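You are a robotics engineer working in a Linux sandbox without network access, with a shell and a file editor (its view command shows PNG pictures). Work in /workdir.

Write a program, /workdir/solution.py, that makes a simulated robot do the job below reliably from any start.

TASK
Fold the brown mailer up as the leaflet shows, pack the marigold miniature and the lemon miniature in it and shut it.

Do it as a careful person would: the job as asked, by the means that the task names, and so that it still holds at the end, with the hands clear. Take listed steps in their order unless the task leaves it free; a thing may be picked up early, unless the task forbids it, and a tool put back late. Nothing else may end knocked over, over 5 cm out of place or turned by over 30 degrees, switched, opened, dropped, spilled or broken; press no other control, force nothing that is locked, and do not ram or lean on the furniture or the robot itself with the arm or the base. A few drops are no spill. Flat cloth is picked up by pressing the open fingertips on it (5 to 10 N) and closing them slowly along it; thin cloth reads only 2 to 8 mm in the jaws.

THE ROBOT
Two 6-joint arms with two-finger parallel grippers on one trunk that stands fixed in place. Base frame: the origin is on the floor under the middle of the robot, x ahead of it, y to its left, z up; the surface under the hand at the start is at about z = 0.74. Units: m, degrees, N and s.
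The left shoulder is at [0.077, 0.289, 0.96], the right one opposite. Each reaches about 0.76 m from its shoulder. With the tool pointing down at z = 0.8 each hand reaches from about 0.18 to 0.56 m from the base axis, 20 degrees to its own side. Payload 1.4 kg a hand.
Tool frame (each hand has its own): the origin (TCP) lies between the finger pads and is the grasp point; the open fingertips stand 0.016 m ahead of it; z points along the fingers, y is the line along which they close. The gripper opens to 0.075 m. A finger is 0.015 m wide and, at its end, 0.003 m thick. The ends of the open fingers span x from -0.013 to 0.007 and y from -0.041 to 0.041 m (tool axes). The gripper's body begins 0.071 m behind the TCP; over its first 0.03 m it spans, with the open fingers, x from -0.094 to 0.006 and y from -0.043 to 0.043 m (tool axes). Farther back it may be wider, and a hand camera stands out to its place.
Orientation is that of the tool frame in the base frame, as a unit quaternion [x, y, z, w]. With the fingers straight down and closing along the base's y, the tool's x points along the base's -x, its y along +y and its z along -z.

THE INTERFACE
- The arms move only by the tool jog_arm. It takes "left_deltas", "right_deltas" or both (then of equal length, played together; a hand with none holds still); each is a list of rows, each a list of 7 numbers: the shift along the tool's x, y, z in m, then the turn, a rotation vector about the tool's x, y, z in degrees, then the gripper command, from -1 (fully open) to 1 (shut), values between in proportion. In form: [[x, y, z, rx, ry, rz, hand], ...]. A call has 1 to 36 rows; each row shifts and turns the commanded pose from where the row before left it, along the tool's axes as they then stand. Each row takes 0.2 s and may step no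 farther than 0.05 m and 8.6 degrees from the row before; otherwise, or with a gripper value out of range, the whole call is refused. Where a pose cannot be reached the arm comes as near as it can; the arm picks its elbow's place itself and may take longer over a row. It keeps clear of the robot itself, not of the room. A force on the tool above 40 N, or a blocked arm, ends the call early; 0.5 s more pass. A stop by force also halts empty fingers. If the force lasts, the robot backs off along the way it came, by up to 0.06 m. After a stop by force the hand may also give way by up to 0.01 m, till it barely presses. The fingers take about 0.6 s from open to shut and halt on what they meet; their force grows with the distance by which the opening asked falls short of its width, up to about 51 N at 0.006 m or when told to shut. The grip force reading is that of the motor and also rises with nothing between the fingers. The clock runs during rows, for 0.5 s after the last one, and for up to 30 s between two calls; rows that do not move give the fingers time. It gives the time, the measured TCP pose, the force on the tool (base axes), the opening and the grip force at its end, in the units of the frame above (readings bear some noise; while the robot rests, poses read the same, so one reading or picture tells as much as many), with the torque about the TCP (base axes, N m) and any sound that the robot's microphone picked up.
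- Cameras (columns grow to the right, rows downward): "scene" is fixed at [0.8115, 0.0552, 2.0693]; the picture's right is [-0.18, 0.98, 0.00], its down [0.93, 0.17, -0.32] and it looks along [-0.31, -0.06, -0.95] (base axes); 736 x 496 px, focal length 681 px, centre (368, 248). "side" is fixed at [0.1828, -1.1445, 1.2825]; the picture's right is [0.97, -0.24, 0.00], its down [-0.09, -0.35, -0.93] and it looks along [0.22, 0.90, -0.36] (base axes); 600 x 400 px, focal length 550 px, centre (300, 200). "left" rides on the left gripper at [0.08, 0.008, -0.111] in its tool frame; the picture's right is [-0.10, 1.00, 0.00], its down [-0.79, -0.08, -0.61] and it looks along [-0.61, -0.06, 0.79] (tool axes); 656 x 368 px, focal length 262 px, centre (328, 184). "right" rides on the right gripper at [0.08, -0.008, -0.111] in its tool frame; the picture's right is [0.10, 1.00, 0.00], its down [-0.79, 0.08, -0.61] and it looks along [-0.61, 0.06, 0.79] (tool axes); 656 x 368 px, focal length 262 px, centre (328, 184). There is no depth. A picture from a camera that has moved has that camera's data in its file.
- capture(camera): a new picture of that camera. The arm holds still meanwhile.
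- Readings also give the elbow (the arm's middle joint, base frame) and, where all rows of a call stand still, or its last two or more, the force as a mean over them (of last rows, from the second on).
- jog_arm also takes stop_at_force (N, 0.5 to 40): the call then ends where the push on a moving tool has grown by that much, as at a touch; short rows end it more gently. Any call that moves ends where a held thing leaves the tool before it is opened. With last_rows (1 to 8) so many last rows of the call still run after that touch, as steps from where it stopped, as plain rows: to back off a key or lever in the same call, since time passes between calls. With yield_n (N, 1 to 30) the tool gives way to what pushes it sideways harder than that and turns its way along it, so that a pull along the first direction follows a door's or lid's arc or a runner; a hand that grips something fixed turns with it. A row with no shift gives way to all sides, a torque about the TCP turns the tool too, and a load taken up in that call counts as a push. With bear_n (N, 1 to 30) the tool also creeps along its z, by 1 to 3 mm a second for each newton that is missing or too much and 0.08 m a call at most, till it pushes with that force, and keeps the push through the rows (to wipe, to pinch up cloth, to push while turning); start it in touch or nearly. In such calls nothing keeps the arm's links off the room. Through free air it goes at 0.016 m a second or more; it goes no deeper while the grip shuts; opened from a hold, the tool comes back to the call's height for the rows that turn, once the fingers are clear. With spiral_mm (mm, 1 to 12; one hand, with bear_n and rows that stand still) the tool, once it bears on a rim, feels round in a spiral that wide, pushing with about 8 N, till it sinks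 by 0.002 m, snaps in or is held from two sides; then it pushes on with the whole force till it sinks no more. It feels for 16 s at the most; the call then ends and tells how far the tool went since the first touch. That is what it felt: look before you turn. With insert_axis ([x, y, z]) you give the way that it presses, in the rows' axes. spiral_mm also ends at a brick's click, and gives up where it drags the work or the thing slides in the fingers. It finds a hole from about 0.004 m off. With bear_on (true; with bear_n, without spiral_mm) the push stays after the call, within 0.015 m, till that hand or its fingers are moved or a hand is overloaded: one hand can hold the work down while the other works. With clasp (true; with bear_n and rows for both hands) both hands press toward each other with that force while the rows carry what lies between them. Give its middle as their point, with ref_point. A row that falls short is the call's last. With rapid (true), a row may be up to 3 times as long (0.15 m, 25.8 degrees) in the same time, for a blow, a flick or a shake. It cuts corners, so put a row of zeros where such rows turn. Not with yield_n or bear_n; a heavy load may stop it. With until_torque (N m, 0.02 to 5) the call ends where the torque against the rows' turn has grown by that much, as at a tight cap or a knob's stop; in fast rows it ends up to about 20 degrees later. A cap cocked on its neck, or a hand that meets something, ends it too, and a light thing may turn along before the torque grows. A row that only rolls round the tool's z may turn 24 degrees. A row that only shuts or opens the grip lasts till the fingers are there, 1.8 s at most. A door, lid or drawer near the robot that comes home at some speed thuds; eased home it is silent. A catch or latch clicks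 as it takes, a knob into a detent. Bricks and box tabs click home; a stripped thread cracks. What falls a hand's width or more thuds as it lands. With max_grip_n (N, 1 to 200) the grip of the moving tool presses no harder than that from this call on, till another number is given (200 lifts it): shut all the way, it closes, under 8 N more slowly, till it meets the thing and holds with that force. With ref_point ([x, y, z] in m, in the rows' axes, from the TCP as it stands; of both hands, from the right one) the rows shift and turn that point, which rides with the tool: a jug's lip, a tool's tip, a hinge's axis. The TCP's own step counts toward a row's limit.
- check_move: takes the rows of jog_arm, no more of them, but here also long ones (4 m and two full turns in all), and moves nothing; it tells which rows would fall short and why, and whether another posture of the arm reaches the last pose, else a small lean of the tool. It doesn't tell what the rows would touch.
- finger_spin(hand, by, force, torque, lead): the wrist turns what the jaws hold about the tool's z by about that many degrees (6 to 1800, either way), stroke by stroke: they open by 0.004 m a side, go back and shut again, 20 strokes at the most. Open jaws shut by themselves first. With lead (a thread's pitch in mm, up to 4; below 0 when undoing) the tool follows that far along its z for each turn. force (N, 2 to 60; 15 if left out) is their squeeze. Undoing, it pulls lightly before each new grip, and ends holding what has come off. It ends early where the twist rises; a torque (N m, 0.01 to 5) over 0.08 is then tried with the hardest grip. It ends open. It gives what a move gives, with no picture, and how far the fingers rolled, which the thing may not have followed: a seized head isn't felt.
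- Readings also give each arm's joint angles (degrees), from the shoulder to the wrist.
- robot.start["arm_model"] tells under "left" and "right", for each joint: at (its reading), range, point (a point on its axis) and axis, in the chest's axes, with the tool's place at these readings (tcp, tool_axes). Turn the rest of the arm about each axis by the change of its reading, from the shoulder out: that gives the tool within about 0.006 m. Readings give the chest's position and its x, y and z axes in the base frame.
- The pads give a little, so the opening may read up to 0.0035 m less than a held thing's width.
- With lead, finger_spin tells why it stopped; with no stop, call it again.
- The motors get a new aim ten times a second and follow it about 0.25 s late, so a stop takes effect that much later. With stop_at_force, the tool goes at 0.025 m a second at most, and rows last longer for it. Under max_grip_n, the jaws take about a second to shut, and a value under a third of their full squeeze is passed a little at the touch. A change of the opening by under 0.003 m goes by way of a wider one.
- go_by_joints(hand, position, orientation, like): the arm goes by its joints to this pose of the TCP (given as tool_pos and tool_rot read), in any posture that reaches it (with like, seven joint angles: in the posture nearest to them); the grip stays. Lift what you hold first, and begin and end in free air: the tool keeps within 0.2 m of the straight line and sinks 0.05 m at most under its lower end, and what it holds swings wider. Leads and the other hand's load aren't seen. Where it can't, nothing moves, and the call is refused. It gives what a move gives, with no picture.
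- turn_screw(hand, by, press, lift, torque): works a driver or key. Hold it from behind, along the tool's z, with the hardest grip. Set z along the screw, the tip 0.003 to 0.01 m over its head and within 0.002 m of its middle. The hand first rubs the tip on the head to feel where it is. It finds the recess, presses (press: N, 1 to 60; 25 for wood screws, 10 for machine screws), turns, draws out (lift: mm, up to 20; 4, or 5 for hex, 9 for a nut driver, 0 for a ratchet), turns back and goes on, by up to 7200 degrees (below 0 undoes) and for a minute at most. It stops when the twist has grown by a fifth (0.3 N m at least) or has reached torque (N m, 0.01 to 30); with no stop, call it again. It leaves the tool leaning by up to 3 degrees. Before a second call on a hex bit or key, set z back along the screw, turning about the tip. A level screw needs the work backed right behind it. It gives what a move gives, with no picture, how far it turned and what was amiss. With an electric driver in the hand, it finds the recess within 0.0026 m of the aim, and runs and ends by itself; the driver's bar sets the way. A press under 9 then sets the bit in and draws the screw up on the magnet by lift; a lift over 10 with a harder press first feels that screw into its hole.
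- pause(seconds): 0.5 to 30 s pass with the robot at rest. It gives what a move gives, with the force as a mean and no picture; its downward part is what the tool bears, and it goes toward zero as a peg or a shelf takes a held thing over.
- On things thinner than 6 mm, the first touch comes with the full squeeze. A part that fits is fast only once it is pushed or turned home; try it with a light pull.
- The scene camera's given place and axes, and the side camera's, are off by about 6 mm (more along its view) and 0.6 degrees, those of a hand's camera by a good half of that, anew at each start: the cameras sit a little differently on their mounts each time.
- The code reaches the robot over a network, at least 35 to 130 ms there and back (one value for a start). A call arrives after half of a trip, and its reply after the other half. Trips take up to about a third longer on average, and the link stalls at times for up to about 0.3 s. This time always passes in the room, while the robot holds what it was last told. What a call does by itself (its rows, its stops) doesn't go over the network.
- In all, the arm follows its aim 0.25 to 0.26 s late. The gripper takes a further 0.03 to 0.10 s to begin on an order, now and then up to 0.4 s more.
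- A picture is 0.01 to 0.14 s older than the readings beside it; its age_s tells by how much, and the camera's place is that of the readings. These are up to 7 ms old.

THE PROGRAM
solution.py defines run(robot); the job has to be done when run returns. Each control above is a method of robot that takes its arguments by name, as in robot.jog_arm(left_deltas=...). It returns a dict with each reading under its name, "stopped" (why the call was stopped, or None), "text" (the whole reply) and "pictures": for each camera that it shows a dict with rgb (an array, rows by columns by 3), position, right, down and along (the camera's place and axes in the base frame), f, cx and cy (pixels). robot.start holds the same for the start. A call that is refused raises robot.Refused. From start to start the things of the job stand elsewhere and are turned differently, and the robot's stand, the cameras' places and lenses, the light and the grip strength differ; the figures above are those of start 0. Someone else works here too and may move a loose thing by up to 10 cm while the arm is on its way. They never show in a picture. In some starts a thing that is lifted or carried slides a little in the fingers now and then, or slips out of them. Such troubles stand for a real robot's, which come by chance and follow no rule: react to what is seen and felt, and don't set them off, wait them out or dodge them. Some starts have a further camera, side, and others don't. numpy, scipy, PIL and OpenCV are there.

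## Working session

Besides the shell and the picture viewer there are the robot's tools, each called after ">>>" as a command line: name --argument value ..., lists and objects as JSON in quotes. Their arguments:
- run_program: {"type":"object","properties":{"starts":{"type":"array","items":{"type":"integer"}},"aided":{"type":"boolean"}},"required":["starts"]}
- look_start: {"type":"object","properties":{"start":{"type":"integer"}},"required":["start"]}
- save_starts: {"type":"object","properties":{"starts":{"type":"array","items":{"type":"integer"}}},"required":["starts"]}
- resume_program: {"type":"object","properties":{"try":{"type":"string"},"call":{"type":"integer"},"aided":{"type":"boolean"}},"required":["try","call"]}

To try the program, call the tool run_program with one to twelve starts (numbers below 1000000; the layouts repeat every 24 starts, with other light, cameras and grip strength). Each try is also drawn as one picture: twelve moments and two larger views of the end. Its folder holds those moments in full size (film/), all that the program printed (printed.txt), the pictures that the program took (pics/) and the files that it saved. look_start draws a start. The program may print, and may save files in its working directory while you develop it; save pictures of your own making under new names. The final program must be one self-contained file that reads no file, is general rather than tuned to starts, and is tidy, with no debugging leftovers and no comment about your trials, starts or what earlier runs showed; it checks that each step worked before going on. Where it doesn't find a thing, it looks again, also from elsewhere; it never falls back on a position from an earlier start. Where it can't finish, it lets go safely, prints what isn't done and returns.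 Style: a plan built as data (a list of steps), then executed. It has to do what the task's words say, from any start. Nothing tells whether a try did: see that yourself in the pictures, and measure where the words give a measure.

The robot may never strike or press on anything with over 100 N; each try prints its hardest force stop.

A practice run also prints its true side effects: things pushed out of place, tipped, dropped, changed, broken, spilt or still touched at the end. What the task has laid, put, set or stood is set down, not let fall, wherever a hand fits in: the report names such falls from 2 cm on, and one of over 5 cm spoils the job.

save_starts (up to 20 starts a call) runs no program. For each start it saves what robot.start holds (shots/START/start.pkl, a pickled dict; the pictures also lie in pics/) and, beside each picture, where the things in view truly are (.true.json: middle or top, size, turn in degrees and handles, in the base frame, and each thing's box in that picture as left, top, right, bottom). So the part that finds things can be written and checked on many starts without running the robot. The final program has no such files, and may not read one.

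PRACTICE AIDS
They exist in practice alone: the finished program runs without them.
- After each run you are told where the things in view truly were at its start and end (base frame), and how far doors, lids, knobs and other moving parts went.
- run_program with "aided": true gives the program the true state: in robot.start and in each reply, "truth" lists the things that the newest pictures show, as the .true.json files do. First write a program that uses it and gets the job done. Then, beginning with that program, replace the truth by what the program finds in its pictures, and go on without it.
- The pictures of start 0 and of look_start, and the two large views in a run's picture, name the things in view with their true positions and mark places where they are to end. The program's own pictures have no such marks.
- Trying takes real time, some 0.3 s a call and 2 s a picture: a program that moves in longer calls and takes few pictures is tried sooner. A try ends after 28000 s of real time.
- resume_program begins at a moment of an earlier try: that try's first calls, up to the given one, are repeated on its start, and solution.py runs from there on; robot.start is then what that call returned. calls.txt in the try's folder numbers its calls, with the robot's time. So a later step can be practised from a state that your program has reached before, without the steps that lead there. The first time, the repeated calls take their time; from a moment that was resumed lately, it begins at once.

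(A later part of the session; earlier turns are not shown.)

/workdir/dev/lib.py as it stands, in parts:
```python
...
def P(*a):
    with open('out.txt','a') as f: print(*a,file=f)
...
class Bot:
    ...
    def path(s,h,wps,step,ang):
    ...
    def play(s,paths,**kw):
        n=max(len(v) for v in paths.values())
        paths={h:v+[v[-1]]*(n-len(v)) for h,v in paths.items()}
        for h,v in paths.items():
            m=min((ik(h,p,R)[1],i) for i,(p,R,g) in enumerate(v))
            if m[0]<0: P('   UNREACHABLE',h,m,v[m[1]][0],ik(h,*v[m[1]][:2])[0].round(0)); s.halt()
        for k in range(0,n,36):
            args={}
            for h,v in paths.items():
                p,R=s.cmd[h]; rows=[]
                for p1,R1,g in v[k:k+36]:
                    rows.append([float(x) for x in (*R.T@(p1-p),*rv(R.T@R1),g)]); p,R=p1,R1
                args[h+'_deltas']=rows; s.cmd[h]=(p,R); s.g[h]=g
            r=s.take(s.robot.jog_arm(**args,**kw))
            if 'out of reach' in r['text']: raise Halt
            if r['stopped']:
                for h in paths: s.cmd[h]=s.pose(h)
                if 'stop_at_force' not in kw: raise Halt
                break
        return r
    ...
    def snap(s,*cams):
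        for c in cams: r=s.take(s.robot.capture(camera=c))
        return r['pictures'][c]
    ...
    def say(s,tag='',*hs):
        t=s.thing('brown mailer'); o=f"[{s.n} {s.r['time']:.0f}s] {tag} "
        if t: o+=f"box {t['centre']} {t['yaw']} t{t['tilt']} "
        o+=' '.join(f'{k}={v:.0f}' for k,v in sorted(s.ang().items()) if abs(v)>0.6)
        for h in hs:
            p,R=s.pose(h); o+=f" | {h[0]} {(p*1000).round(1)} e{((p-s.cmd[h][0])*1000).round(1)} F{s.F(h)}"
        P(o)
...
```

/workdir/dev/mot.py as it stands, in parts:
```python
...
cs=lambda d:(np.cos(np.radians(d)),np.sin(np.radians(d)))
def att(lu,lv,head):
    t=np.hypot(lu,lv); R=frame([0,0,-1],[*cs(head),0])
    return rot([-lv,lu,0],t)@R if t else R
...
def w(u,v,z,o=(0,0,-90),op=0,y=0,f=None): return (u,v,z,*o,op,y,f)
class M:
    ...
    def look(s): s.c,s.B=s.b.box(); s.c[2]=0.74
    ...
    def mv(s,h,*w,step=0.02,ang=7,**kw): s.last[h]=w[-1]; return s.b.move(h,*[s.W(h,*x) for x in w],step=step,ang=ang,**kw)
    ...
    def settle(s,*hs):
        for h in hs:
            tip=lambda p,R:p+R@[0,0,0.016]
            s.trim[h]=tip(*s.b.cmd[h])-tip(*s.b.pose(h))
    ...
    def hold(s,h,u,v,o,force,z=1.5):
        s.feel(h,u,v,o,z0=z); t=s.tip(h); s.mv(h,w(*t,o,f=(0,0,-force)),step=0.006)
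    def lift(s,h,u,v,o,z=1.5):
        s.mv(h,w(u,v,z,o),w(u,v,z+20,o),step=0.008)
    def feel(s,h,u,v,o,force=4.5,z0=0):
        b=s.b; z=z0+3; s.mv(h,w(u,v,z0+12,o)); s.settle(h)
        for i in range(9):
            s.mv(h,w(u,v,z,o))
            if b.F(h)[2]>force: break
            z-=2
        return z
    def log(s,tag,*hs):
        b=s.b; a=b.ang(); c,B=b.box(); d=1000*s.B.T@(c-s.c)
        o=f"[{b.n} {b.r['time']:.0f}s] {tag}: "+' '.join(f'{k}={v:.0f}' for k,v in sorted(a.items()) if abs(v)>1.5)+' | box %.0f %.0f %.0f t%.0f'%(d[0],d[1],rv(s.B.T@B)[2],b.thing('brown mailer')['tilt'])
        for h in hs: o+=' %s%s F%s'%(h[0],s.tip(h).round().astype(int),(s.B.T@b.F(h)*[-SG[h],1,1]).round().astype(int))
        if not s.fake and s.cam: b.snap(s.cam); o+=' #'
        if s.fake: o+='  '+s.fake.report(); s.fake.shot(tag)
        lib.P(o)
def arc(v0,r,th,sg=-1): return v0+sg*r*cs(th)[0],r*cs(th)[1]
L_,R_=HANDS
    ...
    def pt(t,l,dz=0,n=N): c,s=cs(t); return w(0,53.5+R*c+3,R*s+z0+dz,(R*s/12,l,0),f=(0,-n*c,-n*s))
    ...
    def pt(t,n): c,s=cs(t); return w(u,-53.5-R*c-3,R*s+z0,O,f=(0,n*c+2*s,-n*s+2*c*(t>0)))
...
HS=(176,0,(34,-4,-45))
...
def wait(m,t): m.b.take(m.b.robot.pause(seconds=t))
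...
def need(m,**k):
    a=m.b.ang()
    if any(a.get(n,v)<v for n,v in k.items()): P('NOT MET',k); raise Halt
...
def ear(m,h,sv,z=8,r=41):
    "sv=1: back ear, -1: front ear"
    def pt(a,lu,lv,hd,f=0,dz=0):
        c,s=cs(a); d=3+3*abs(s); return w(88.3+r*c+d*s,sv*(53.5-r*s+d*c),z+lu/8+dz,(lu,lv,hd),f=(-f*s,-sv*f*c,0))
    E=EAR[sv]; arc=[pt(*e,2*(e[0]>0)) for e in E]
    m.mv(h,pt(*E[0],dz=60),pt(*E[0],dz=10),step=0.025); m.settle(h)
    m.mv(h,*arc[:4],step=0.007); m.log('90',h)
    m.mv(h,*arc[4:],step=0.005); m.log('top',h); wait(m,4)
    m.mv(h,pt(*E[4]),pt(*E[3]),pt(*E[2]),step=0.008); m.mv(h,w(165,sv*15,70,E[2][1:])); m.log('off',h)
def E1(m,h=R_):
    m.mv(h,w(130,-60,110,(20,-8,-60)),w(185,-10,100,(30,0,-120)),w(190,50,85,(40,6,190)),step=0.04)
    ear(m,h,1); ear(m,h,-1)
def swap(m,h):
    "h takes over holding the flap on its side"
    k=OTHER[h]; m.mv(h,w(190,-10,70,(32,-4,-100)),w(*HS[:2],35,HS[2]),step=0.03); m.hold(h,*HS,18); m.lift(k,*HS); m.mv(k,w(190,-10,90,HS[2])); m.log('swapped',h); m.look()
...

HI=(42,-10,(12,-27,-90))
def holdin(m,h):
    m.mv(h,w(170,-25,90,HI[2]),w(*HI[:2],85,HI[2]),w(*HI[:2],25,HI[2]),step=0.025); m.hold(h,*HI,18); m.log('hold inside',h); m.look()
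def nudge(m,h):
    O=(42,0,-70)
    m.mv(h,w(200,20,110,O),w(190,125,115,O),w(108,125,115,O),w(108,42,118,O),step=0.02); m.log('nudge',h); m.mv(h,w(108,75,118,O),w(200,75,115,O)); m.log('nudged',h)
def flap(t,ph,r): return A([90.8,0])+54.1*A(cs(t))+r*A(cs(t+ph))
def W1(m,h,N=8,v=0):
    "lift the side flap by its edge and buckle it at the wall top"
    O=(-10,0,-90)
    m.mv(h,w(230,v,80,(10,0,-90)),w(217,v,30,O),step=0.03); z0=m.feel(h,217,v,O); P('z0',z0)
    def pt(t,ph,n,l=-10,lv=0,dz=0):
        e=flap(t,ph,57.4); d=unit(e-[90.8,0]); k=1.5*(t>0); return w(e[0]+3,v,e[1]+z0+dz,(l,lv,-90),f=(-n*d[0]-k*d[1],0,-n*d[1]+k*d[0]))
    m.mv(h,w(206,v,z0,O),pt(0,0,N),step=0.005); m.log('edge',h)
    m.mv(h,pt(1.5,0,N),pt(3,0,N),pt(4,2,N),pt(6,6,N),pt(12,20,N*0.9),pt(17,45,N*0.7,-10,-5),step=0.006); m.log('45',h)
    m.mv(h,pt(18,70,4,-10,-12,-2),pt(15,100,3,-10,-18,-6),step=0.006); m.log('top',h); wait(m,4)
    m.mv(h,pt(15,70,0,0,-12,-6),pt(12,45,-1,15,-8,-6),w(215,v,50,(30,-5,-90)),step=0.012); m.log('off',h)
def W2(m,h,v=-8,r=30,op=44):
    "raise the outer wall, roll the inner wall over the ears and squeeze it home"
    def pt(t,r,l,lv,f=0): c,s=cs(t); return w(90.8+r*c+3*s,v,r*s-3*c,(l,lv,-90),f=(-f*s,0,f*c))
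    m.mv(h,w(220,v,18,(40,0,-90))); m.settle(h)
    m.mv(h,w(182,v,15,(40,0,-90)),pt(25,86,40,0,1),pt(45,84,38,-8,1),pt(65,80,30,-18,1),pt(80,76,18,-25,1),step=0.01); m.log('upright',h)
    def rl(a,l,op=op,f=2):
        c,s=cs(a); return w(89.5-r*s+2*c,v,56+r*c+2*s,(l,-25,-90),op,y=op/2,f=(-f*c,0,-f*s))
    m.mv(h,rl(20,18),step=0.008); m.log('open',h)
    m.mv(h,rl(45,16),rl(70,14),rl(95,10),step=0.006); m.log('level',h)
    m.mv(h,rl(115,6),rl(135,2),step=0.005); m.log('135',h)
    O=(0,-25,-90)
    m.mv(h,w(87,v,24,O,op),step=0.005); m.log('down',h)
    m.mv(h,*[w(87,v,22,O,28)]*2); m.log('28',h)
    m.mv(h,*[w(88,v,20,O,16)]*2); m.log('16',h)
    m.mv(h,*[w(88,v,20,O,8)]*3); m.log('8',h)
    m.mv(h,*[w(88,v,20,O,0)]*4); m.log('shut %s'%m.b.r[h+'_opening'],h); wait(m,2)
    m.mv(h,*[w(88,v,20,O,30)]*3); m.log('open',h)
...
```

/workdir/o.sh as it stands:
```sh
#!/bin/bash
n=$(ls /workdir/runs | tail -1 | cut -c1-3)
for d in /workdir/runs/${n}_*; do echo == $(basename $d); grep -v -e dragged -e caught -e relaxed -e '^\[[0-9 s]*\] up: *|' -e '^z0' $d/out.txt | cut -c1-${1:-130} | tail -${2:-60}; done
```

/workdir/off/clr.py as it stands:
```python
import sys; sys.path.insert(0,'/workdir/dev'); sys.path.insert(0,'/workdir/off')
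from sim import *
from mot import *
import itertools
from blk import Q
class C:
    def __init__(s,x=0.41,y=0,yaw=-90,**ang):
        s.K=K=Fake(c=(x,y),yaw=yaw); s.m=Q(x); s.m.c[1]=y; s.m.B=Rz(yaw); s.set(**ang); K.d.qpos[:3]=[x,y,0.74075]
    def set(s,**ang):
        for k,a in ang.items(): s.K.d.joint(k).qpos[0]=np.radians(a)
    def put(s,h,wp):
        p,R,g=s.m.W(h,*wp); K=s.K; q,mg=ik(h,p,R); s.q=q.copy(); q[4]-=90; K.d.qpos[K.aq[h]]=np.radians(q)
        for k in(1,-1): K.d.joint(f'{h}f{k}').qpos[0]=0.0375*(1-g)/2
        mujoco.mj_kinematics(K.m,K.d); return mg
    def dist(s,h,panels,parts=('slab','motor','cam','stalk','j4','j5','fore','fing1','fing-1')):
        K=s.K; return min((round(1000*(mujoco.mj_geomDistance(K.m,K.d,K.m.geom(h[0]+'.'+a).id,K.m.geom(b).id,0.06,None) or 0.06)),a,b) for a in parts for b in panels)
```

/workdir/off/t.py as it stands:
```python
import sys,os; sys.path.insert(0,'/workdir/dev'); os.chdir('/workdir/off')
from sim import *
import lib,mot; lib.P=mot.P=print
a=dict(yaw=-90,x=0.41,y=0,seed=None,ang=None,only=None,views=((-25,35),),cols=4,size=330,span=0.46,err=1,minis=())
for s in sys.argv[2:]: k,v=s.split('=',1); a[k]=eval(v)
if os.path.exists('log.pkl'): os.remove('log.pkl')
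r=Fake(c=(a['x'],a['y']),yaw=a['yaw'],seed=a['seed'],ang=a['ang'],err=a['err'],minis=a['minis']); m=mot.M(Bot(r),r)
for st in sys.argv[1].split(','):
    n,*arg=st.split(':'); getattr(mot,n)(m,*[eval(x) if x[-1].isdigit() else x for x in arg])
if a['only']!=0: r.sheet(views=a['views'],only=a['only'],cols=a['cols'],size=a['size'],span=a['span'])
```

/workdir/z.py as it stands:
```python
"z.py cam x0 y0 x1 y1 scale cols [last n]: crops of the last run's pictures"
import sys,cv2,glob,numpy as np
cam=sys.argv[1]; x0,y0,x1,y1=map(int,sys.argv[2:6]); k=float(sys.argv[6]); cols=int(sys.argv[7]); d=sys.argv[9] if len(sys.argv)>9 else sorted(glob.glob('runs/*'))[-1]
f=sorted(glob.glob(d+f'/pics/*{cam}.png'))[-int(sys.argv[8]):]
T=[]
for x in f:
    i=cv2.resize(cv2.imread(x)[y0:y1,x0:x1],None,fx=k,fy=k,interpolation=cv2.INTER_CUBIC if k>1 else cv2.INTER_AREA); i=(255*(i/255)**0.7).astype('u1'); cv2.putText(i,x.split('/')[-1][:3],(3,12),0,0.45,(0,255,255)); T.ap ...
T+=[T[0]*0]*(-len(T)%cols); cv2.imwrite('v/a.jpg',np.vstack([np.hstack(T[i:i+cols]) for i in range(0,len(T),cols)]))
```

View /workdir/v/a.jpg

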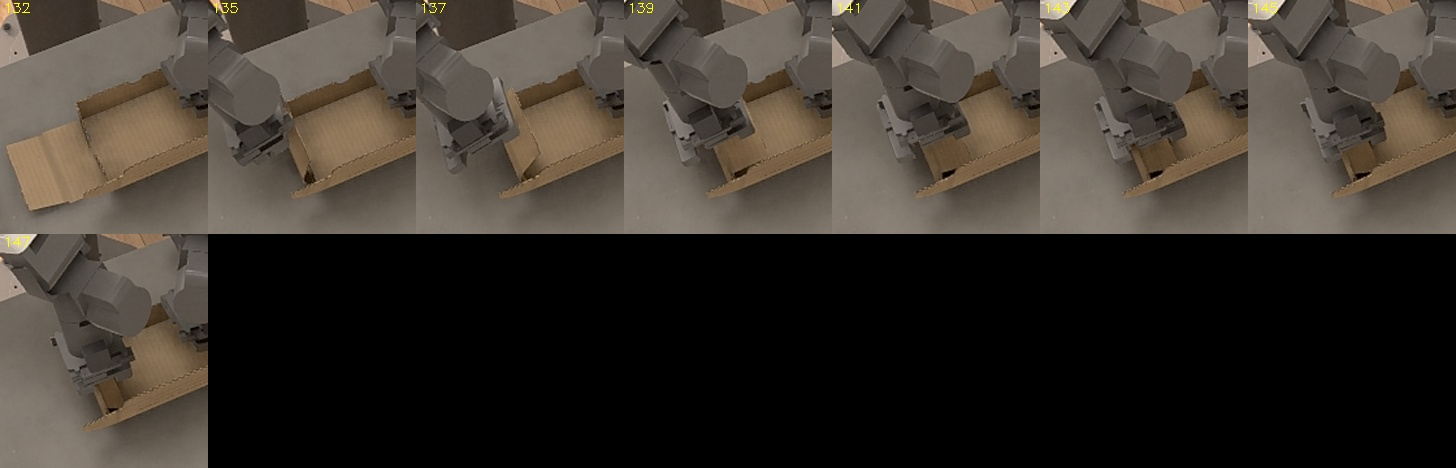

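```bash
cd /workdir; python - <<'E'
s=open('dev/lib.py').read()
s=s.replace("if 'stop_at_force' not in kw: raise Halt","if 'stop_at_force' not in kw and 'held thing' not in r['stopped']: raise Halt")
open('dev/lib.py','w').write(s)
E
tail -2 runs/046_start4/calls.txt
cat > solution.py <<'E'
import sys; sys.path.insert(0,'/workdir/dev')
from mot import *
@guard
def run(robot):
    b=Bot(robot,('046_start4',111)); b.snap('scene'); m=M(b); b.say('start'); h=R_; v=-8; O=(0,-25,-90)
    m.cam='scene'
    def lg(t): m.log(t+' op%.1f f%.0f'%(1000*b.r[h+'_opening'],b.r[h+'_grasp_force']),h)
    m.mv(h,*[w(88,v,24,O,0)]*5); lg('shut'); wait(m,2)
    m.mv(h,*[w(88,v,24,O,14)]*3); lg('14')
    m.mv(h,*[w(88,v,10,O,14)]*2,step=0.005); lg('low')
    m.mv(h,*[w(88,v,10,O,0)]*5); lg('shut'); wait(m,2)
    m.mv(h,*[w(88,v,10,O,30)]*3); lg('open')
    m.mv(h,w(88,v-30,85,O,30),w(170,v-30,110,(20,-15,-90),30)); m.log('off',h)
E
```

```text
110 241.9 s capture
111 243.4 s jog_arm
```

>>> resume_program --try "046_start4" --call 111 --aided true

```text
start 4: the program ran to its end; ended at 260 s after 15 calls; force stops 0; side effects: mailer is still touched; picture: runs/047_start4/film.png
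truly, at the start (base frame, m): brown mailer middle [0.454, 0.009, 0.741], turned -48.0 degrees; marigold miniature middle [0.494, 0.405, 0.748], turned 73.0 degrees; brown mailer inside top [0.457, 0.012, 0.742], turned -48.0 degrees; lemon miniature middle [0.462, -0.319, 0.748], turned -31.0 degrees; brown mailer front wall middle [0.394, -0.045, 0.741], turned to 0.0 degrees (shut 90.0, open 0.0); brown mailer left front ear middle [0.32, 0.038, 0.741], turned to -0.0 degrees (shut 90.0, open 0.0); brown mailer right front ear middle [0.47, -0.127, 0.741], turned to -0.0 degrees (shut 90.0, open 0.0); brown mailer left inner wall middle [0.335, 0.139, 0.741], turned to 0.0 degrees (shut 90.0, open 0.0); brown mailer left wall top middle [0.354, 0.118, 0.741], turned to 0.0 degrees (shut 90.0, open 0.0); brown mailer left outer wall middle [0.374, 0.096, 0.741], turned to -0.0 degrees (shut 90.0, open 0.0); brown mailer left back ear middle [0.437, 0.145, 0.741], turned to 0.0 degrees (shut 90.0, open 0.0); brown mailer right outer wall middle [0.533, -0.078, 0.741], turned to -0.0 degrees (shut 90.0, open 0.0); brown mailer right wall top middle [0.553, -0.1, 0.741], turned to 0.0 degrees (shut 90.0, open 0.0); brown mailer right inner wall middle [0.572, -0.121, 0.741], turned to 0.0 degrees (shut 90.0, open 0.0); brown mailer back wall middle [0.513, 0.063, 0.741], turned to -0.0 degrees (shut 90.0, open 0.0); brown mailer left lid wing middle [0.504, 0.193, 0.741], turned to 0.0 degrees (shut 90.0, open 0.0)
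truly, at the end (base frame, m): brown mailer middle [0.438, 0.016, 0.741], turned -91.0 degrees; marigold miniature middle [0.494, 0.405, 0.748], turned 73.0 degrees; brown mailer inside top [0.442, 0.016, 0.742], turned -91.0 degrees; lemon miniature middle [0.462, -0.319, 0.748], turned -31.0 degrees; brown mailer left outer wall middle [0.44, 0.134, 0.741], turned to 0.4 degrees (shut 90.0, open 0.0); brown mailer left front ear middle [0.38, 0.128, 0.766], turned to -9.1 degrees (shut 90.0, open 0.0); brown mailer front wall middle [0.381, 0.017, 0.767], turned to 83.3 degrees (shut 90.0, open 0.0); brown mailer left wall top middle [0.44, 0.163, 0.741], turned to -0.6 degrees (shut 90.0, open 0.0); brown mailer left back ear middle [0.503, 0.126, 0.765], turned to -6.7 degrees (shut 90.0, open 0.0); brown mailer back wall middle [0.499, 0.015, 0.767], turned to 74.7 degrees (shut 90.0, open 0.0); brown mailer right wall top middle [0.436, -0.109, 0.786], turned to 25.4 degrees (shut 90.0, open 0.0); brown mailer right inner wall middle [0.436, -0.086, 0.8], turned to 75.2 degrees (shut 90.0, open 0.0); brown mailer left inner wall middle [0.441, 0.192, 0.742], turned to 0.5 degrees (shut 90.0, open 0.0); brown mailer right lid wing middle [0.507, -0.088, 0.847], turned to 0.3 degrees (shut 90.0, open 0.0); brown mailer left lid wing middle [0.511, 0.117, 0.847], turned to 0.4 degrees (shut 90.0, open 0.0); brown mailer right front ear middle [0.403, -0.074, 0.769], turned to 85.8 degrees (shut 90.0, open 0.0)
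truly, parts that move: brown mailer front wall turns from 90 (shut) to 0 (open) degrees: 0 at the start, 0 to 83.8 on the way, 83.3 at the end; brown mailer left front ear turns from 90 (shut) to 0 (open) degrees: -0 at the start, -9.1 to -0 on the way, -9.1 at the end; brown mailer right front ear turns from 90 (shut) to 0 (open) degrees: -0 at the start, -0 to 113.3 on the way, 85.8 at the end; brown mailer left inner wall turns from 90 (shut) to 0 (open) degrees: 0 at the start, 0 to 0.6 on the way, 0.5 at the end; brown mailer left wall top turns from 90 (shut) to 0 (open) degrees: 0 at the start, -0.6 to 0 on the way, -0.6 at the end; brown mailer left outer wall turns from 90 (shut) to 0 (open) degrees: -0 at the start, -0 to 0.5 on the way, 0.4 at the end; brown mailer left back ear turns from 90 (shut) to 0 (open) degrees: 0 at the start, -6.7 to 0 on the way, -6.7 at the end; brown mailer right outer wall turns from 90 (shut) to 0 (open) degrees: -0 at the start, -0 to 93 on the way, 51.5 at the end
```

```bash
cd /workdir; ./o.sh 200; python z.py scene 260 200 420 380 1.3 7 7
```

```text
== 047_start4
[112 243s] start box [0.439, 0.018, 0.741] -90.0 t0 B=70 F=83 L=12 lbe=-7 lfe=-9 rbe=90 rfe=90 ri=123 ro=90 rt=44
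[113 245s] shut op5.7 f37: B=71 F=83 L=12 lbe=-7 lfe=-9 rbe=90 rfe=90 ri=129 ro=90 rt=48 | box 1 -1 -1 t0 r[90  0 32] F[-4  7 -6] #
[116 249s] 14 op16.4 f25: B=72 F=83 L=11 lbe=-7 lfe=-9 rbe=90 rfe=90 ri=119 ro=90 rt=33 | box 2 -1 -1 t0 r[86 -1 35] F[-3  5  2] #
[118 251s] low op16.0 f20: B=72 F=83 L=11 lbe=-7 lfe=-9 rbe=90 rfe=90 ri=119 ro=90 rt=34 | box 2 -1 -1 t0 r[88 -1 31] F[ 2 -6 26] #
[120 253s] shut op5.7 f38: B=73 F=83 L=11 lbe=-7 lfe=-9 rbe=90 rfe=90 ri=128 ro=90 rt=49 | box 2 -1 -1 t0 r[93  0 30] F[ 3 -4 24] #
[123 257s] open op30.0 f1: B=74 F=83 L=11 lbe=-7 lfe=-9 rbe=89 rfe=89 ri=108 ro=89 rt=33 | box 2 -1 -1 t0 r[83  4 27] F[ 0 -2  8] #
[125 260s] off: B=75 F=83 L=12 lbe=-7 lfe=-9 rbe=89 rfe=89 ri=75 ro=52 rt=25 | box 2 -1 -1 t0 r[174 -32 117] F[ 0  2 -4] #
```

View /workdir/v/a.jpg

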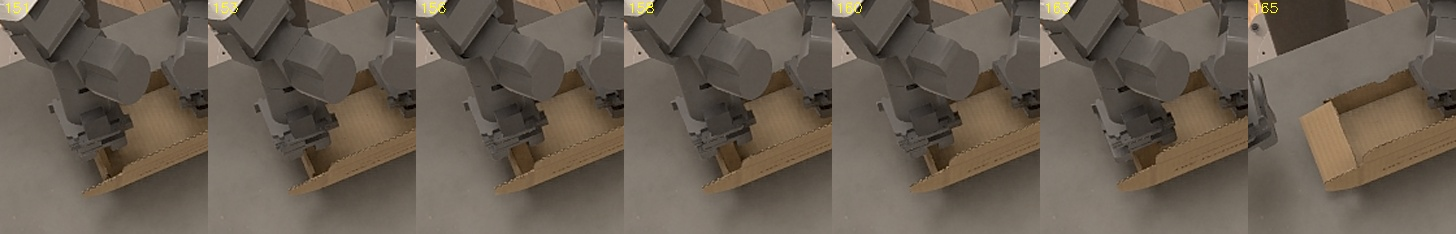

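```bash
cd /workdir
python - <<'E'
s=open('dev/mot.py').read()
s=s.replace("""    m.mv(h,pt(*E[0],dz=60),pt(*E[0],dz=10),step=0.025); m.settle(h)
""","""    if sv>0: m.mv(h,w(175,80,60,E[0][1:]),w(165,88,22,E[0][1:]),step=0.025); m.settle(h); m.mv(h,w(128,86,14,E[0][1:]),step=0.012)
    else: m.mv(h,pt(*E[0],dz=60),pt(*E[0],dz=10),step=0.025); m.settle(h)
""")
s=s.replace("""    m.mv(h,*arc[4:],step=0.005); m.log('top',h); wait(m,4)""","""    m.mv(h,arc[4],step=0.005); m.log('120',h)
    m.mv(h,arc[5],step=0.005); m.log('top',h); wait(m,4)""")
s=s.replace("""    m.mv(h,w(130,-60,110,(20,-8,-60)),w(185,-10,100,(30,0,-120)),w(190,50,85,(40,6,190)),step=0.04)""","""    m.mv(h,w(170,-50,100,(25,-8,-60)),w(195,-10,90,(32,0,-120)),w(195,50,75,(40,6,190)),step=0.04)""")
i=s.index('def nudge'); j=s.index('def flap')
s=s[:i]+'''def nudge(m,h):
    O=(48,-6,-88)
    m.mv(h,w(200,20,90,(40,-4,-88)),w(185,112,95,O),w(104,112,95,O),step=0.025); m.settle(h); m.mv(h,w(104,42,100,O),step=0.01); m.log('nudge',h); m.mv(h,w(104,75,100,O),w(190,75,95,O)); m.log('nudged',h)
def nudgeF(m,h):
    O=(8,-14,0)
    m.mv(h,w(200,-20,110,(30,-5,-60)),w(120,-100,100,(15,-10,-15)),w(40,-100,70,O),w(40,-88,40,O),step=0.04); m.settle(h); m.mv(h,w(40,-52,40,O),step=0.008); m.log('nudgeF',h); m.mv(h,w(40,-80,42,O),w(60,-100,90,O),w(170,-70,100,(20,-10,-45))); m.log('nudged',h)
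'''+s[j:]
open('dev/mot.py','w').write(s)
E
python - <<'E'
import re
s=open('/workdir/dev/mot.py').read()
if 'def holdflap' not in s: s+='''
def holdflap(m,h): m.mv(h,w(200,-20,100,HS[2]),w(*HS[:2],35,HS[2]),step=0.04); m.hold(h,*HS,18); m.log('hold flap',h); m.look()
'''
open('/workdir/dev/mot.py','w').write(s)
E
python off/t.py holdflap:left,E1:right,swap:right,E1:left,nudge:left,nudgeF:left yaw=-90 x=0.437 y=0.018 "ang={'F':88,'B':88,'L':13}" only=0 | cut -c1-210
```

```text
[4 6s] hold flap: B=85 F=87 L=13 | box 0 0 0 t0 l[176  -2   5] F[ 2  6 18]  l.f:li=18 | gap120 lim(15, 'l', -9, 3, 103, 73, 90, -9)
[8 17s] 90: B=86 F=87 L=12 rbe=94 | box -1 -0 -0 t0 r[91 13 13] F[2 4 0]  l.f:li=18 r.f:rbe=2 | gap120 lim(17, 'r')
[9 19s] 120: B=85 F=87 L=12 rbe=131 | box -1 -0 -0 t0 r[69 23 14] F[ 3 -2 -2]  r.f:rbe=2 l.f:li=18 | gap120 lim(13, 'r', 21, 39, 117, -5, 76, 104)
[10 21s] top: B=84 F=86 L=12 rbe=158 | box -1 0 -0 t0 r[54 37 14] F[ 4 -4  1]  r.f:rbe=2 l.f:li=18 | gap120 lim(9, 'r', 26, 40, 113, -3, 86, 108)
[13 29s] off: B=80 F=86 L=12 rbe=92 | box -1 0 -0 t0 r[163  21  69] F[-2 -2 -2]  r.f:rbe=1 l.f:li=18 | gap120 lim(10, 'r', 25, 39, 114, -3, 84, 107)
[15 34s] 90: B=79 F=86 L=13 rbe=92 rfe=94 | box -1 1 -0 t0 r[91 -9 14] F[ 3 -5  1]  l.f:li=18 r.f:rfe=2 | gap120 lim(21, 'r')
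[16 36s] 120: B=78 F=86 L=13 rbe=92 rfe=122 | box -1 1 -0 t0 r[ 71 -13  13] F[ 4 -4  1]  r.f:rfe=1 l.f:li=18 | gap120 lim(18, 'r')
[17 37s] top: B=78 F=86 L=13 rbe=92 rfe=148 | box -1 1 -0 t0 r[ 56 -26  11] F[ 2  4 -1]  r.f:rfe=1 l.f:li=18 | gap120 lim(16, 'r')
[20 45s] off: B=77 F=85 L=12 rbe=92 rfe=86 | box -1 1 -0 t0 r[164  -9  69] F[-2 -2 -3]  r.f:rfe=1 l.f:li=18 | gap120 lim(16, 'r')
[27 56s] swapped: B=76 F=85 L=12 rbe=92 rfe=86 | box -0 2 -0 t0 r[176   0   5] F[ 1  5 18]  l.f:li=18 r.f:ri=18 | gap120 lim(39, 'r')
[31 67s] 90: B=86 F=85 L=12 lbe=94 rbe=92 rfe=86 | box 0 -0 0 t0 l[91 12 13] F[3 4 0]  r.f:ri=18 l.f:lbe=2 | gap120 lim(11, 'l', -3, 76, 44, 70, 50, 71)
[32 68s] 120: B=86 F=85 L=11 lbe=130 rbe=92 rfe=86 | box 0 -0 0 t0 l[69 21 14] F[ 3 -2 -2]  l.f:lbe=2 r.f:ri=18 | gap120 lim(18, 'l')
[33 70s] top: B=85 F=85 L=12 lbe=156 rbe=92 rfe=86 | box 0 -0 0 t0 l[55 35 13] F[ 4 -4  1]  l.f:lbe=2 r.f:ri=18 | gap120 lim(14, 'l', 21, 38, 117, -5, 82, 103)
[36 78s] off: B=82 F=85 L=12 lbe=91 rbe=92 rfe=86 | box 0 -0 0 t0 l[164  19  69] F[-2 -2 -2]  l.f:lbe=2 r.f:ri=18 | gap120 lim(14, 'l', 20, 38, 117, -4, 82, 103)
[38 83s] 90: B=80 F=85 L=12 lbe=91 lfe=93 rbe=92 rfe=86 | box 0 1 0 t0 l[92 -9 13] F[ 3 -5  1]  r.f:ri=18 l.f:lfe=2 | gap120 lim(27, 'l')
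[39 85s] 120: B=80 F=85 L=12 lbe=91 lfe=122 rbe=92 rfe=86 | box 0 1 0 t0 l[ 72 -13  12] F[ 3 -4  1]  l.f:lfe=1 r.f:ri=18 | gap120 lim(24, 'l')
[40 86s] top: B=80 F=85 L=12 lbe=91 lfe=148 rbe=92 rfe=86 | box 0 1 0 t0 l[ 57 -27  11] F[ 2  5 -1]  l.f:lfe=1 r.f:ri=18 | gap120 lim(22, 'l')
[43 94s] off: B=79 F=84 L=12 lbe=91 lfe=86 rbe=92 rfe=86 | box 0 1 0 t0 l[165  -9  68] F[-2 -1 -3]  l.f:lfe=1 r.f:ri=18 | gap120 lim(22, 'l')
[45 100s] nudge: B=92 F=84 L=14 lbe=91 lfe=86 rbe=92 rfe=86 | box 0 1 0 t0 l[104  46 100] F[2 7 0]  r.f:ri=18 l.f:lw=1 | gap120 lim(3, 'l', -4, 69, 37, 69, 41, -5)
[46 102s] nudged: B=90 F=84 L=14 lbe=91 lfe=86 rbe=92 rfe=86 | box 0 1 0 t0 l[189  82  93] F[-4 -8 -1]  l.f:lw=1 r.f:ri=18 | gap120 lim(30, 'l')
[48 108s] nudgeF: B=87 F=92 L=14 lbe=91 lfe=86 rbe=92 rfe=86 | box 0 1 0 t0 l[ 36 -55  41] F[ 2 -9  5]  r.f:ri=18 l.f:F=4 | gap120 lim(31, 'l')
[49 111s] nudged: B=85 F=91 L=14 lbe=91 lfe=86 rbe=92 rfe=86 | box 0 1 0 t0 l[165 -61 101] F[-1 -4 -1]  l.f:F=4 r.f:ri=18 | gap120 lim(55, 'l')
```

```bash
cd /workdir; python - <<'E'
s=open('dev/mot.py').read()
i=s.index('def flap('); j=s.index('def holdflap')
s=s[:i]+'''def W1(m,h,N=8,v=0):
    "lift the side flap by its edge"
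    R=111.7; O=(-10,0,-90)
    m.mv(h,w(230,v,80,(10,0,-90)),w(217,v,30,O),step=0.03); z0=m.feel(h,217,v,O); P('z0',z0)
    def pt(t,n,l=-10): c,s=cs(t); return w(90.8+R*c+3,v,R*s+z0,(l,0,-90),f=(-n*c-1.5*s,0,-n*s+1.5*c*(t>0)))
    m.mv(h,w(206,v,z0,O),pt(0,N),step=0.005); m.log('edge',h)
    m.mv(h,pt(1.5,N),pt(3,N),pt(5,N*0.9),pt(9,N*0.8),pt(20,N*0.7),pt(35,N*0.6,-5),pt(47,N*0.5,0),step=0.006); m.log('top',h); wait(m,3)
    m.mv(h,pt(42,2,0),w(215,v,80,(10,0,-90)),w(230,v,50,(25,0,-90)),step=0.012); m.log('off',h)
def W2(m,h,v=-8):
    "raise the outer wall"
    def pt(t,r,l,lv,f=0): c,s=cs(t); return w(90.8+r*c+3*s,v,r*s-3*c,(l,lv,-90),f=(-f*s,0,f*c))
    m.mv(h,w(220,v,18,(40,0,-90))); m.settle(h)
    m.mv(h,w(176,v,13,(40,0,-90)),pt(25,78,40,0,1),pt(45,75,40,-5,1),pt(70,74,40,-12,2),pt(92,74,38,-18,3),step=0.01); m.log('upright',h); wait(m,3)
    m.mv(h,pt(65,76,42,-12),w(165,v,50,(48,-8,-90)),step=0.015); m.log('off',h)
def W3(m,h,v=-10,op=44):
    "roll the inner wall over the ears and squeeze it home"
    def at(u,z,l,lv=-26,op=op,f=0): return w(u,v,z,(l,lv,-90),op,y=-op/2,f=(-f,0,0))
    m.mv(h,at(175,36,50,-8)); m.settle(h)
    m.mv(h,at(128,33,50,-12),at(108,36,44,-20,f=2),at(94,38,34,f=3),step=0.008); m.log('in',h)
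    m.mv(h,at(93,38,18,f=3),at(93,34,4,f=2),step=0.006,ang=3); m.log('over',h)
    m.mv(h,at(93,28,0,op=30),at(93,24,0,op=16),step=0.003); m.log('16',h)
    for i in range(2):
        m.mv(h,*[w(88,v,22,(0,-26,-90),0)]*4); m.log('shut %s'%m.b.r[h+'_opening'],h)
    O=(0,-26,-90); m.mv(h,*[w(88,v,22,O,30)]*3); m.log('open',h)
    m.mv(h,w(88,v-30,85,O,30),w(170,v-30,110,(20,-15,-90),30)); m.log('off',h)
'''+s[j:]
open('dev/mot.py','w').write(s)
E
cat > solution.py <<'E'
import sys; sys.path.insert(0,'/workdir/dev')
from mot import *
@guard
def run(robot):
    b=Bot(robot,('038_start4',63)); b.snap('scene'); m=M(b); b.say('start')
    E1(m,R_); swap(m,R_); b.snap('scene'); E1(m,L_); b.snap('scene'); nudge(m,L_); nudgeF(m,L_); b.snap('scene'); b.say('ears')
    holdin(m,L_); m.lift(R_,*HS); b.snap('scene')
    W1(m,R_); need(m,ro=3); W2(m,R_); b.snap('scene'); W3(m,R_); b.snap('scene'); b.say('end')
E
python off/t.py holdin:left,W2:right,W3:right yaw=-90 x=0.437 y=0.018 "ang={'F':88,'B':88,'L':13,'rfe':87,'rbe':87,'lfe':87,'lbe':87,'ro':8,'rt':15}" only=0 | cut -c1-230 | sed 's/lbe=[0-9]* lfe=[0-9]* //'
```

```text
[4 8s] hold inside: B=19 F=87 L=88 T=65 rbe=87 rfe=87 ro=8 rt=15 | box 9 4 -1 t0 l[41 -8  5] F[ 7 -4 27]  l.slab:T=8 l.f:F=1 l.f:base=24 | gap120 lim(15, 'l', -9, 3, 103, 73, 90, -9)
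[6 16s] upright: B=67 F=87 L=44 T=39 rbe=87 rfe=87 ri=13 ro=74 rt=50 | box -0 0 0 t0 r[84 -8 78] F[1 3 3]  l.f:base=32 l.slab:T=5 r.f:ri=14 | gap115 lim(16, 'r')
[8 20s] off: B=73 F=86 L=40 T=34 rbe=87 rfe=87 ri=4 ro=32 rt=27 | box 0 3 0 t0 r[163   0  49] F[-3 -5  0]  l.f:base=32 r.f:ri=3 l.slab:T=1 | gap113 lim(41, 'r')
[10 24s] in: B=88 F=86 L=22 T=41 rbe=89 rfe=87 ri=-78 ro=71 rt=70 rw=-8 | box -22 9 2 t0 r[117   5  50] F[56 -7 39]  l.f:base=38 l.slab:T=7 r.f:ri=63 l.j5:T=8 l.motor:T=5 | gap120 lim(39, 'r')
[11 27s] over: B=68 F=68 L=38 T=25 rbe=140 rfe=139 ri=-41 ro=113 rt=54 rw=-2 | box -31 20 9 t0 r[62 15 51] F[11  0 12]  l.f:base=46 r.f:ri=61 l.j5:T=3 l.slab:T=11 r.f:rt=14 r.slab:T=18 | gap72 lim(50, 'r')
[12 29s] 16: B=76 F=64 L=32 T=13 rbe=138 rfe=124 ri=-40 ro=105 rt=65 rw=-2 | box -35 27 14 t0 r[53 30 55] F[ 6 -1 25]  l.f:base=31 r.slab:T=19 r.f:rt=26 r.f:ri=0 | gap60 lim(68, 'r')
[13 31s] shut 0: B=78 F=65 L=32 T=22 rbe=92 rfe=92 ri=-11 ro=56 rt=69 rw=-2 | box -35 27 14 t0 r[89 42 51] F[ 6  7 14]  l.f:base=30 r.slab:T=15 r.f:rt=33 r.f:ri=1 | gap62 lim(68, 'r')
[14 32s] shut 0: B=76 F=66 L=32 T=24 rbe=92 rfe=92 ri=-27 ro=77 rt=46 rw=-2 | box -34 26 14 t0 r[87 -7 24] F[1 0 0]  l.f:base=35 r.f:rt=16 r.f:ri=2 r.f:ro=2 | gap67 lim(68, 'r')
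[15 33s] open: B=75 F=72 L=33 T=24 rbe=91 rfe=91 ri=-31 ro=88 rt=41 rw=-2 | box -33 26 13 t0 r[ 94 -10  22] F[ 3 -1  1]  l.f:base=32 r.f:ro=3 r.f:ri=1 r.f:rfe=5 | gap64 lim(68, 'r')
[16 35s] off: B=79 F=74 L=37 T=24 rbe=91 rfe=91 ri=-27 ro=53 rt=42 rw=-2 | box -31 24 13 t0 r[168 -36 110] F[-1 -1 -3]  l.f:base=34 r.f:rfe=6 r.f:ro=2 r.f:ri=1 l.slab:lw=1 | gap65 lim(59, 'r')
```

```bash
cd /workdir; python - <<'E'
s=open('dev/mot.py').read()
s=s.replace("m.mv(h,w(170,-25,90,HI[2]),w(*HI[:2],85,HI[2]),w(*HI[:2],25,HI[2]),step=0.025)","m.mv(h,w(170,-50,90,HI[2]),w(HI[0],-47,75,HI[2]),w(HI[0],-20,22,HI[2]),step=0.025)")
s=s.replace("HI=(42,-10,(12,-27,-90))","HI=(42,-9,(12,-28,-90))")
open('dev/mot.py','w').write(s)
E
python off/t.py holdin:left,W2:right,W3:right yaw=-90 x=0.437 y=0.018 "ang={'F':88,'B':88,'L':13,'rfe':87,'rbe':87,'lfe':87,'lbe':87,'ro':8,'rt':15}" only=0 | cut -c1-230 | sed 's/lbe=[0-9]* lfe=[0-9]* //'
```

```text
[5 9s] hold inside: B=84 F=88 L=13 rbe=87 rfe=87 ro=7 rt=15 | box 0 0 0 t0 l[42 -9  5] F[ 0  0 17]  l.f:base=19 | gap120 lim(15, 'l', -9, 3, 103, 73, 90, -9)
[7 16s] upright: B=84 F=87 L=12 rbe=87 rfe=87 ri=16 ro=71 rt=52 | box -0 0 0 t0 r[84 -9 78] F[1 3 3]  l.f:base=20 r.f:ri=15 | gap108 lim(16, 'r')
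[9 21s] off: B=83 F=87 L=12 rbe=87 rfe=87 ri=5 ro=30 rt=27 | box -1 1 1 t0 r[163   0  49] F[-3 -5  0]  l.f:base=20 r.f:ri=3 | gap106 lim(41, 'r')
[11 25s] in: B=82 F=87 L=12 rbe=91 rfe=90 ri=18 ro=91 rt=59 | box -2 1 1 t0 r[ 72 -11  54] F[4 0 2]  l.f:base=22 r.f:ri=3 r.f:ro=2 | gap80 lim(39, 'r')
[12 27s] over: B=82 F=87 L=12 rbe=91 rfe=90 ri=38 ro=91 rt=78 | box -2 1 1 t0 r[68 -9 38] F[ 5 -3  2]  l.f:base=20 r.f:ro=5 r.f:ri=3 | gap56 lim(51, 'r')
[13 30s] 16: B=82 F=87 L=12 rbe=90 rfe=90 ri=84 ro=90 rt=78 | box -2 1 1 t0 r[82 -8 27] F[-1  1  2]  l.f:base=20 r.f:ro=9 r.f:ri=4 | gap44 lim(69, 'r')
[14 31s] shut 0.005587622688572473: B=82 F=87 L=12 rbe=89 rfe=89 ri=95 ro=90 rt=85 | box -1 1 1 t0 r[85 -9 25] F[ 0 -1  4]  l.f:base=19 r.f:ro=49 r.f:ri=42 | gap51 lim(69, 'r')
[15 32s] shut 0.005598071578295073: B=82 F=86 L=12 rbe=89 rfe=89 ri=94 ro=90 rt=86 | box -1 1 1 t0 r[85 -9 25] F[ 0 -1  4]  l.f:base=21 r.f:ro=44 r.f:ri=42 | gap52 lim(69, 'r')
[16 33s] open: B=82 F=86 L=12 rbe=88 rfe=89 ri=80 ro=88 rt=78 | box -1 1 1 t0 r[ 85 -10  23] F[-1  1  1]  l.f:base=22 r.f:ro=25 r.f:ri=21 | gap52 lim(69, 'r')
[17 36s] off: B=82 F=86 L=12 rbe=88 rfe=89 ri=79 ro=88 rt=77 | box -1 1 0 t0 r[168 -36 110] F[-1 -1 -3]  l.f:base=21 | gap53 lim(59, 'r')
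```

>>> resume_program --try "038_start4" --call 63 --aided true

```text
start 4: the program ran to its end; ended at 227 s after 31 calls; force stops 1, the hardest at 40 N; side effects: mailer is still touched; mailer right inner is still touched; mailer left back ear is still touched; picture: runs/048_start4/film.png
truly, at the start (base frame, m): brown mailer middle [0.454, 0.009, 0.741], turned -48.0 degrees; marigold miniature middle [0.494, 0.405, 0.748], turned 73.0 degrees; brown mailer inside top [0.457, 0.012, 0.742], turned -48.0 degrees; lemon miniature middle [0.462, -0.319, 0.748], turned -31.0 degrees; brown mailer front wall middle [0.394, -0.045, 0.741], turned to 0.0 degrees (shut 90.0, open 0.0); brown mailer left front ear middle [0.32, 0.038, 0.741], turned to -0.0 degrees (shut 90.0, open 0.0); brown mailer right front ear middle [0.47, -0.127, 0.741], turned to -0.0 degrees (shut 90.0, open 0.0); brown mailer left inner wall middle [0.335, 0.139, 0.741], turned to 0.0 degrees (shut 90.0, open 0.0); brown mailer left wall top middle [0.354, 0.118, 0.741], turned to 0.0 degrees (shut 90.0, open 0.0); brown mailer left outer wall middle [0.374, 0.096, 0.741], turned to -0.0 degrees (shut 90.0, open 0.0); brown mailer left back ear middle [0.437, 0.145, 0.741], turned to 0.0 degrees (shut 90.0, open 0.0); brown mailer right outer wall middle [0.533, -0.078, 0.741], turned to -0.0 degrees (shut 90.0, open 0.0); brown mailer right wall top middle [0.553, -0.1, 0.741], turned to 0.0 degrees (shut 90.0, open 0.0); brown mailer right inner wall middle [0.572, -0.121, 0.741], turned to 0.0 degrees (shut 90.0, open 0.0); brown mailer back wall middle [0.513, 0.063, 0.741], turned to -0.0 degrees (shut 90.0, open 0.0); brown mailer left lid wing middle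 [0.504, 0.193, 0.741], turned to 0.0 degrees (shut 90.0, open 0.0)
truly, at the end (base frame, m): brown mailer middle [0.444, 0.014, 0.741], turned -92.0 degrees; marigold miniature middle [0.494, 0.405, 0.748], turned 73.0 degrees; brown mailer inside top [0.448, 0.014, 0.742], turned -92.0 degrees; lemon miniature middle [0.462, -0.319, 0.748], turned -31.0 degrees; brown mailer right inner wall middle [0.436, -0.162, 0.741], turned to 0.3 degrees (shut 90.0, open 0.0); brown mailer left back ear middle [0.492, 0.094, 0.774], turned to 106.3 degrees (shut 90.0, open 0.0); brown mailer left outer wall middle [0.449, 0.132, 0.741], turned to 0.5 degrees (shut 90.0, open 0.0); brown mailer right wall top middle [0.437, -0.133, 0.741], turned to -0.1 degrees (shut 90.0, open 0.0); brown mailer left wall top middle [0.45, 0.161, 0.741], turned to 0.0 degrees (shut 90.0, open 0.0); brown mailer right outer wall middle [0.439, -0.104, 0.741], turned to -0.3 degrees (shut 90.0, open 0.0); brown mailer left front ear middle [0.389, 0.128, 0.766], turned to -9.1 degrees (shut 90.0, open 0.0); brown mailer right front ear middle [0.393, -0.093, 0.767], turned to 23.2 degrees (shut 90.0, open 0.0); brown mailer left inner wall middle [0.451, 0.19, 0.742], turned to 0.6 degrees (shut 90.0, open 0.0); brown mailer back wall middle [0.509, 0.011, 0.765], turned to 63.9 degrees (shut 90.0, open 0.0); brown mailer right back ear middle [0.484, -0.075, 0.774], turned to 91.9 degrees (shut 90.0, open 0.0); brown mailer front wall middle [0.388, 0.017, 0.768], turned to 85.8 degrees (shut 90.0, open 0.0)
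truly, parts that move: brown mailer front wall turns from 90 (shut) to 0 (open) degrees: 0 at the start, 0 to 88.3 on the way, 85.8 at the end; brown mailer left front ear turns from 90 (shut) to 0 (open) degrees: -0 at the start, -9.2 to -0 on the way, -9.1 at the end; brown mailer right front ear turns from 90 (shut) to 0 (open) degrees: -0 at the start, -9.2 to 27.9 on the way, 23.2 at the end; brown mailer left inner wall turns from 90 (shut) to 0 (open) degrees: 0 at the start, 0 to 0.7 on the way, 0.6 at the end; brown mailer left wall top turns from 90 (shut) to 0 (open) degrees: 0 at the start, -0.6 to 0 on the way, 0 at the end; brown mailer left outer wall turns from 90 (shut) to 0 (open) degrees: -0 at the start, -0 to 0.5 on the way, 0.5 at the end; brown mailer left back ear turns from 90 (shut) to 0 (open) degrees: 0 at the start, -6.8 to 106.3 on the way, 106.3 at the end; brown mailer right outer wall turns from 90 (shut) to 0 (open) degrees: -0 at the start, -0.5 to -0 on the way, -0.3 at the end
```

```bash
cd /workdir; ./o.sh 150; python z.py scene 230 170 530 410 0.95 5 5
```

```text
== 048_start4
[64 158s] start box [0.437, 0.018, 0.741] -90.0 t0 B=90 F=88 L=13 lbe=-7 lfe=-9 li=1 rfe=-9
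[68 170s] 90: B=89 F=88 L=13 lbe=-7 lfe=-9 rbe=98 rfe=-9 | box 0 0 0 t0 r[86  8 12] F[-1  5 -4]
[69 172s] 120: B=84 F=88 L=14 lbe=-7 lfe=-9 rbe=132 rfe=-9 | box 0 0 0 t0 r[64 20 14] F[ 1 -1 -5]
[70 174s] top: B=80 F=88 L=13 lbe=-7 lfe=-9 rbe=158 rfe=-9 | box 0 0 0 t0 r[47 37 18] F[ 3 -5  4]
[73 183s] off: B=81 F=88 L=11 lbe=-7 lfe=-9 rbe=92 rfe=-9 | box 0 0 0 t0 r[164  19  66] F[-1  0 -4]
[75 188s] 90: B=81 F=88 L=12 lbe=-7 lfe=-9 rbe=92 rfe=28 | box 0 0 0 t0 r[88 -4 17] F[ 3 -4  2]
[76 190s] 120: B=80 F=88 L=12 lbe=-7 lfe=-9 rbe=92 rfe=28 | box 0 0 0 t0 r[ 68 -12  15] F[ 3 -5  2]
[77 192s] top: B=80 F=86 L=12 lbe=-7 lfe=-9 rbe=92 rfe=24 | box 0 0 0 t0 r[ 54 -27  12] F[ 0  3 -1]
[80 200s] off: B=81 F=85 L=11 lbe=-7 lfe=-9 rbe=92 rfe=23 | box 0 0 0 t0 r[167  -4  68] F[-1  0 -4]
[87 212s] swapped: B=81 F=85 L=11 lbe=-7 lfe=-9 rbe=92 rfe=23 | box 0 0 0 t0 r[178   1   1] F[ 2  1 20]
[92 223s] 90: B=77 F=87 L=12 lbe=90 lfe=-9 rbe=92 rfe=23 | box -0 -1 0 t0 l[88 12 19] F[7 1 7]
[93 225s] 120: B=76 F=85 L=12 lbe=104 lfe=-9 rbe=92 rfe=23 | box 1 -0 0 t0 l[73 17 18] F[15 -9 21]
   STOP: stopped in row 5 (left hand): the force on the tool passed its limit at 40 N (the readings are from after the stop); the commanded pose is no
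HALT
```

View /workdir/v/a.jpg

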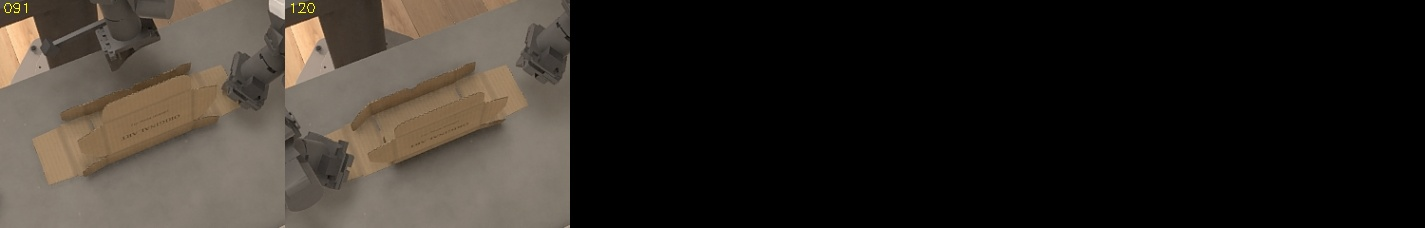

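```bash
cd /workdir; cat > off/k4.py <<'E'
from clr import *
import sys
sv=int(sys.argv[1]); heads=eval(sys.argv[2]); r=33
cc=[C(x=x,B=88,L=8,F=87) for x in(0.39,0.44)]
for a in(-20,20,55,90,125,155):
    co,s=cs(a); n=A([s,sv*co,0]); e=A([co,-sv*s,0]); out=[]
    for c in cc: c.set(**{'rbe' if sv>0 else 'rfe':a,'rfe' if sv>0 else 'rbe':-8 if sv>0 else 90})
    for lu,lv,hd in itertools.product((0,8,16,24,32,40,48),(16,8,0,-8,-16,-24,-32,-40,-48),heads):
        if np.hypot(lu,lv)>56: continue
        R=att(lu,lv,hd); K=A([[x,y,0] for x in(-7,6) for y in(-3,3)])@R.T; d=0.75-(K@n).min()
        up=A([[6,3,-30],[6,-3,-30],[-27,5,-30],[-27,-5,-30]])@R.T
        if a>30 and (up@n).min()+d<2: continue
        t=A([88.3,sv*53.5,14])+r*e+d*n; res=[]
        for c in cc:
            mg=c.put(R_,w(*t,(lu,lv,hd)))
            if mg<8: break
            dd=min(c.dist(R_,('L','rw','T','F','B','rfe' if sv>0 else 'rbe')),c.dist(R_,('ro','ri','rbe' if sv>0 else 'rfe'),('slab','cam','stalk','motor'))); res.append((dd,round(mg)))
        else: out.append((min(min(res)[0][0],18),-np.hypot(lu,lv),(lu,lv,hd),min(res)[0],min(x[1] for x in res)))
    print(a,*[o[2:] for o in sorted(out)[::-1][:4]],sep='\n   ')
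E
cd off; (python k4.py 1 "(255,270,285)" > /tmp/a.txt & python k4.py -1 "(195,210,225)" > /tmp/b.txt; wait; python k4.py 1 "(190,205,220,235)" > /tmp/c.txt);  paste /tmp/a.txt /tmp/b.txt /tmp/c.txt | tr -d "'" | column -t -s $'\t'
```

```text
bash: column: command not found
```

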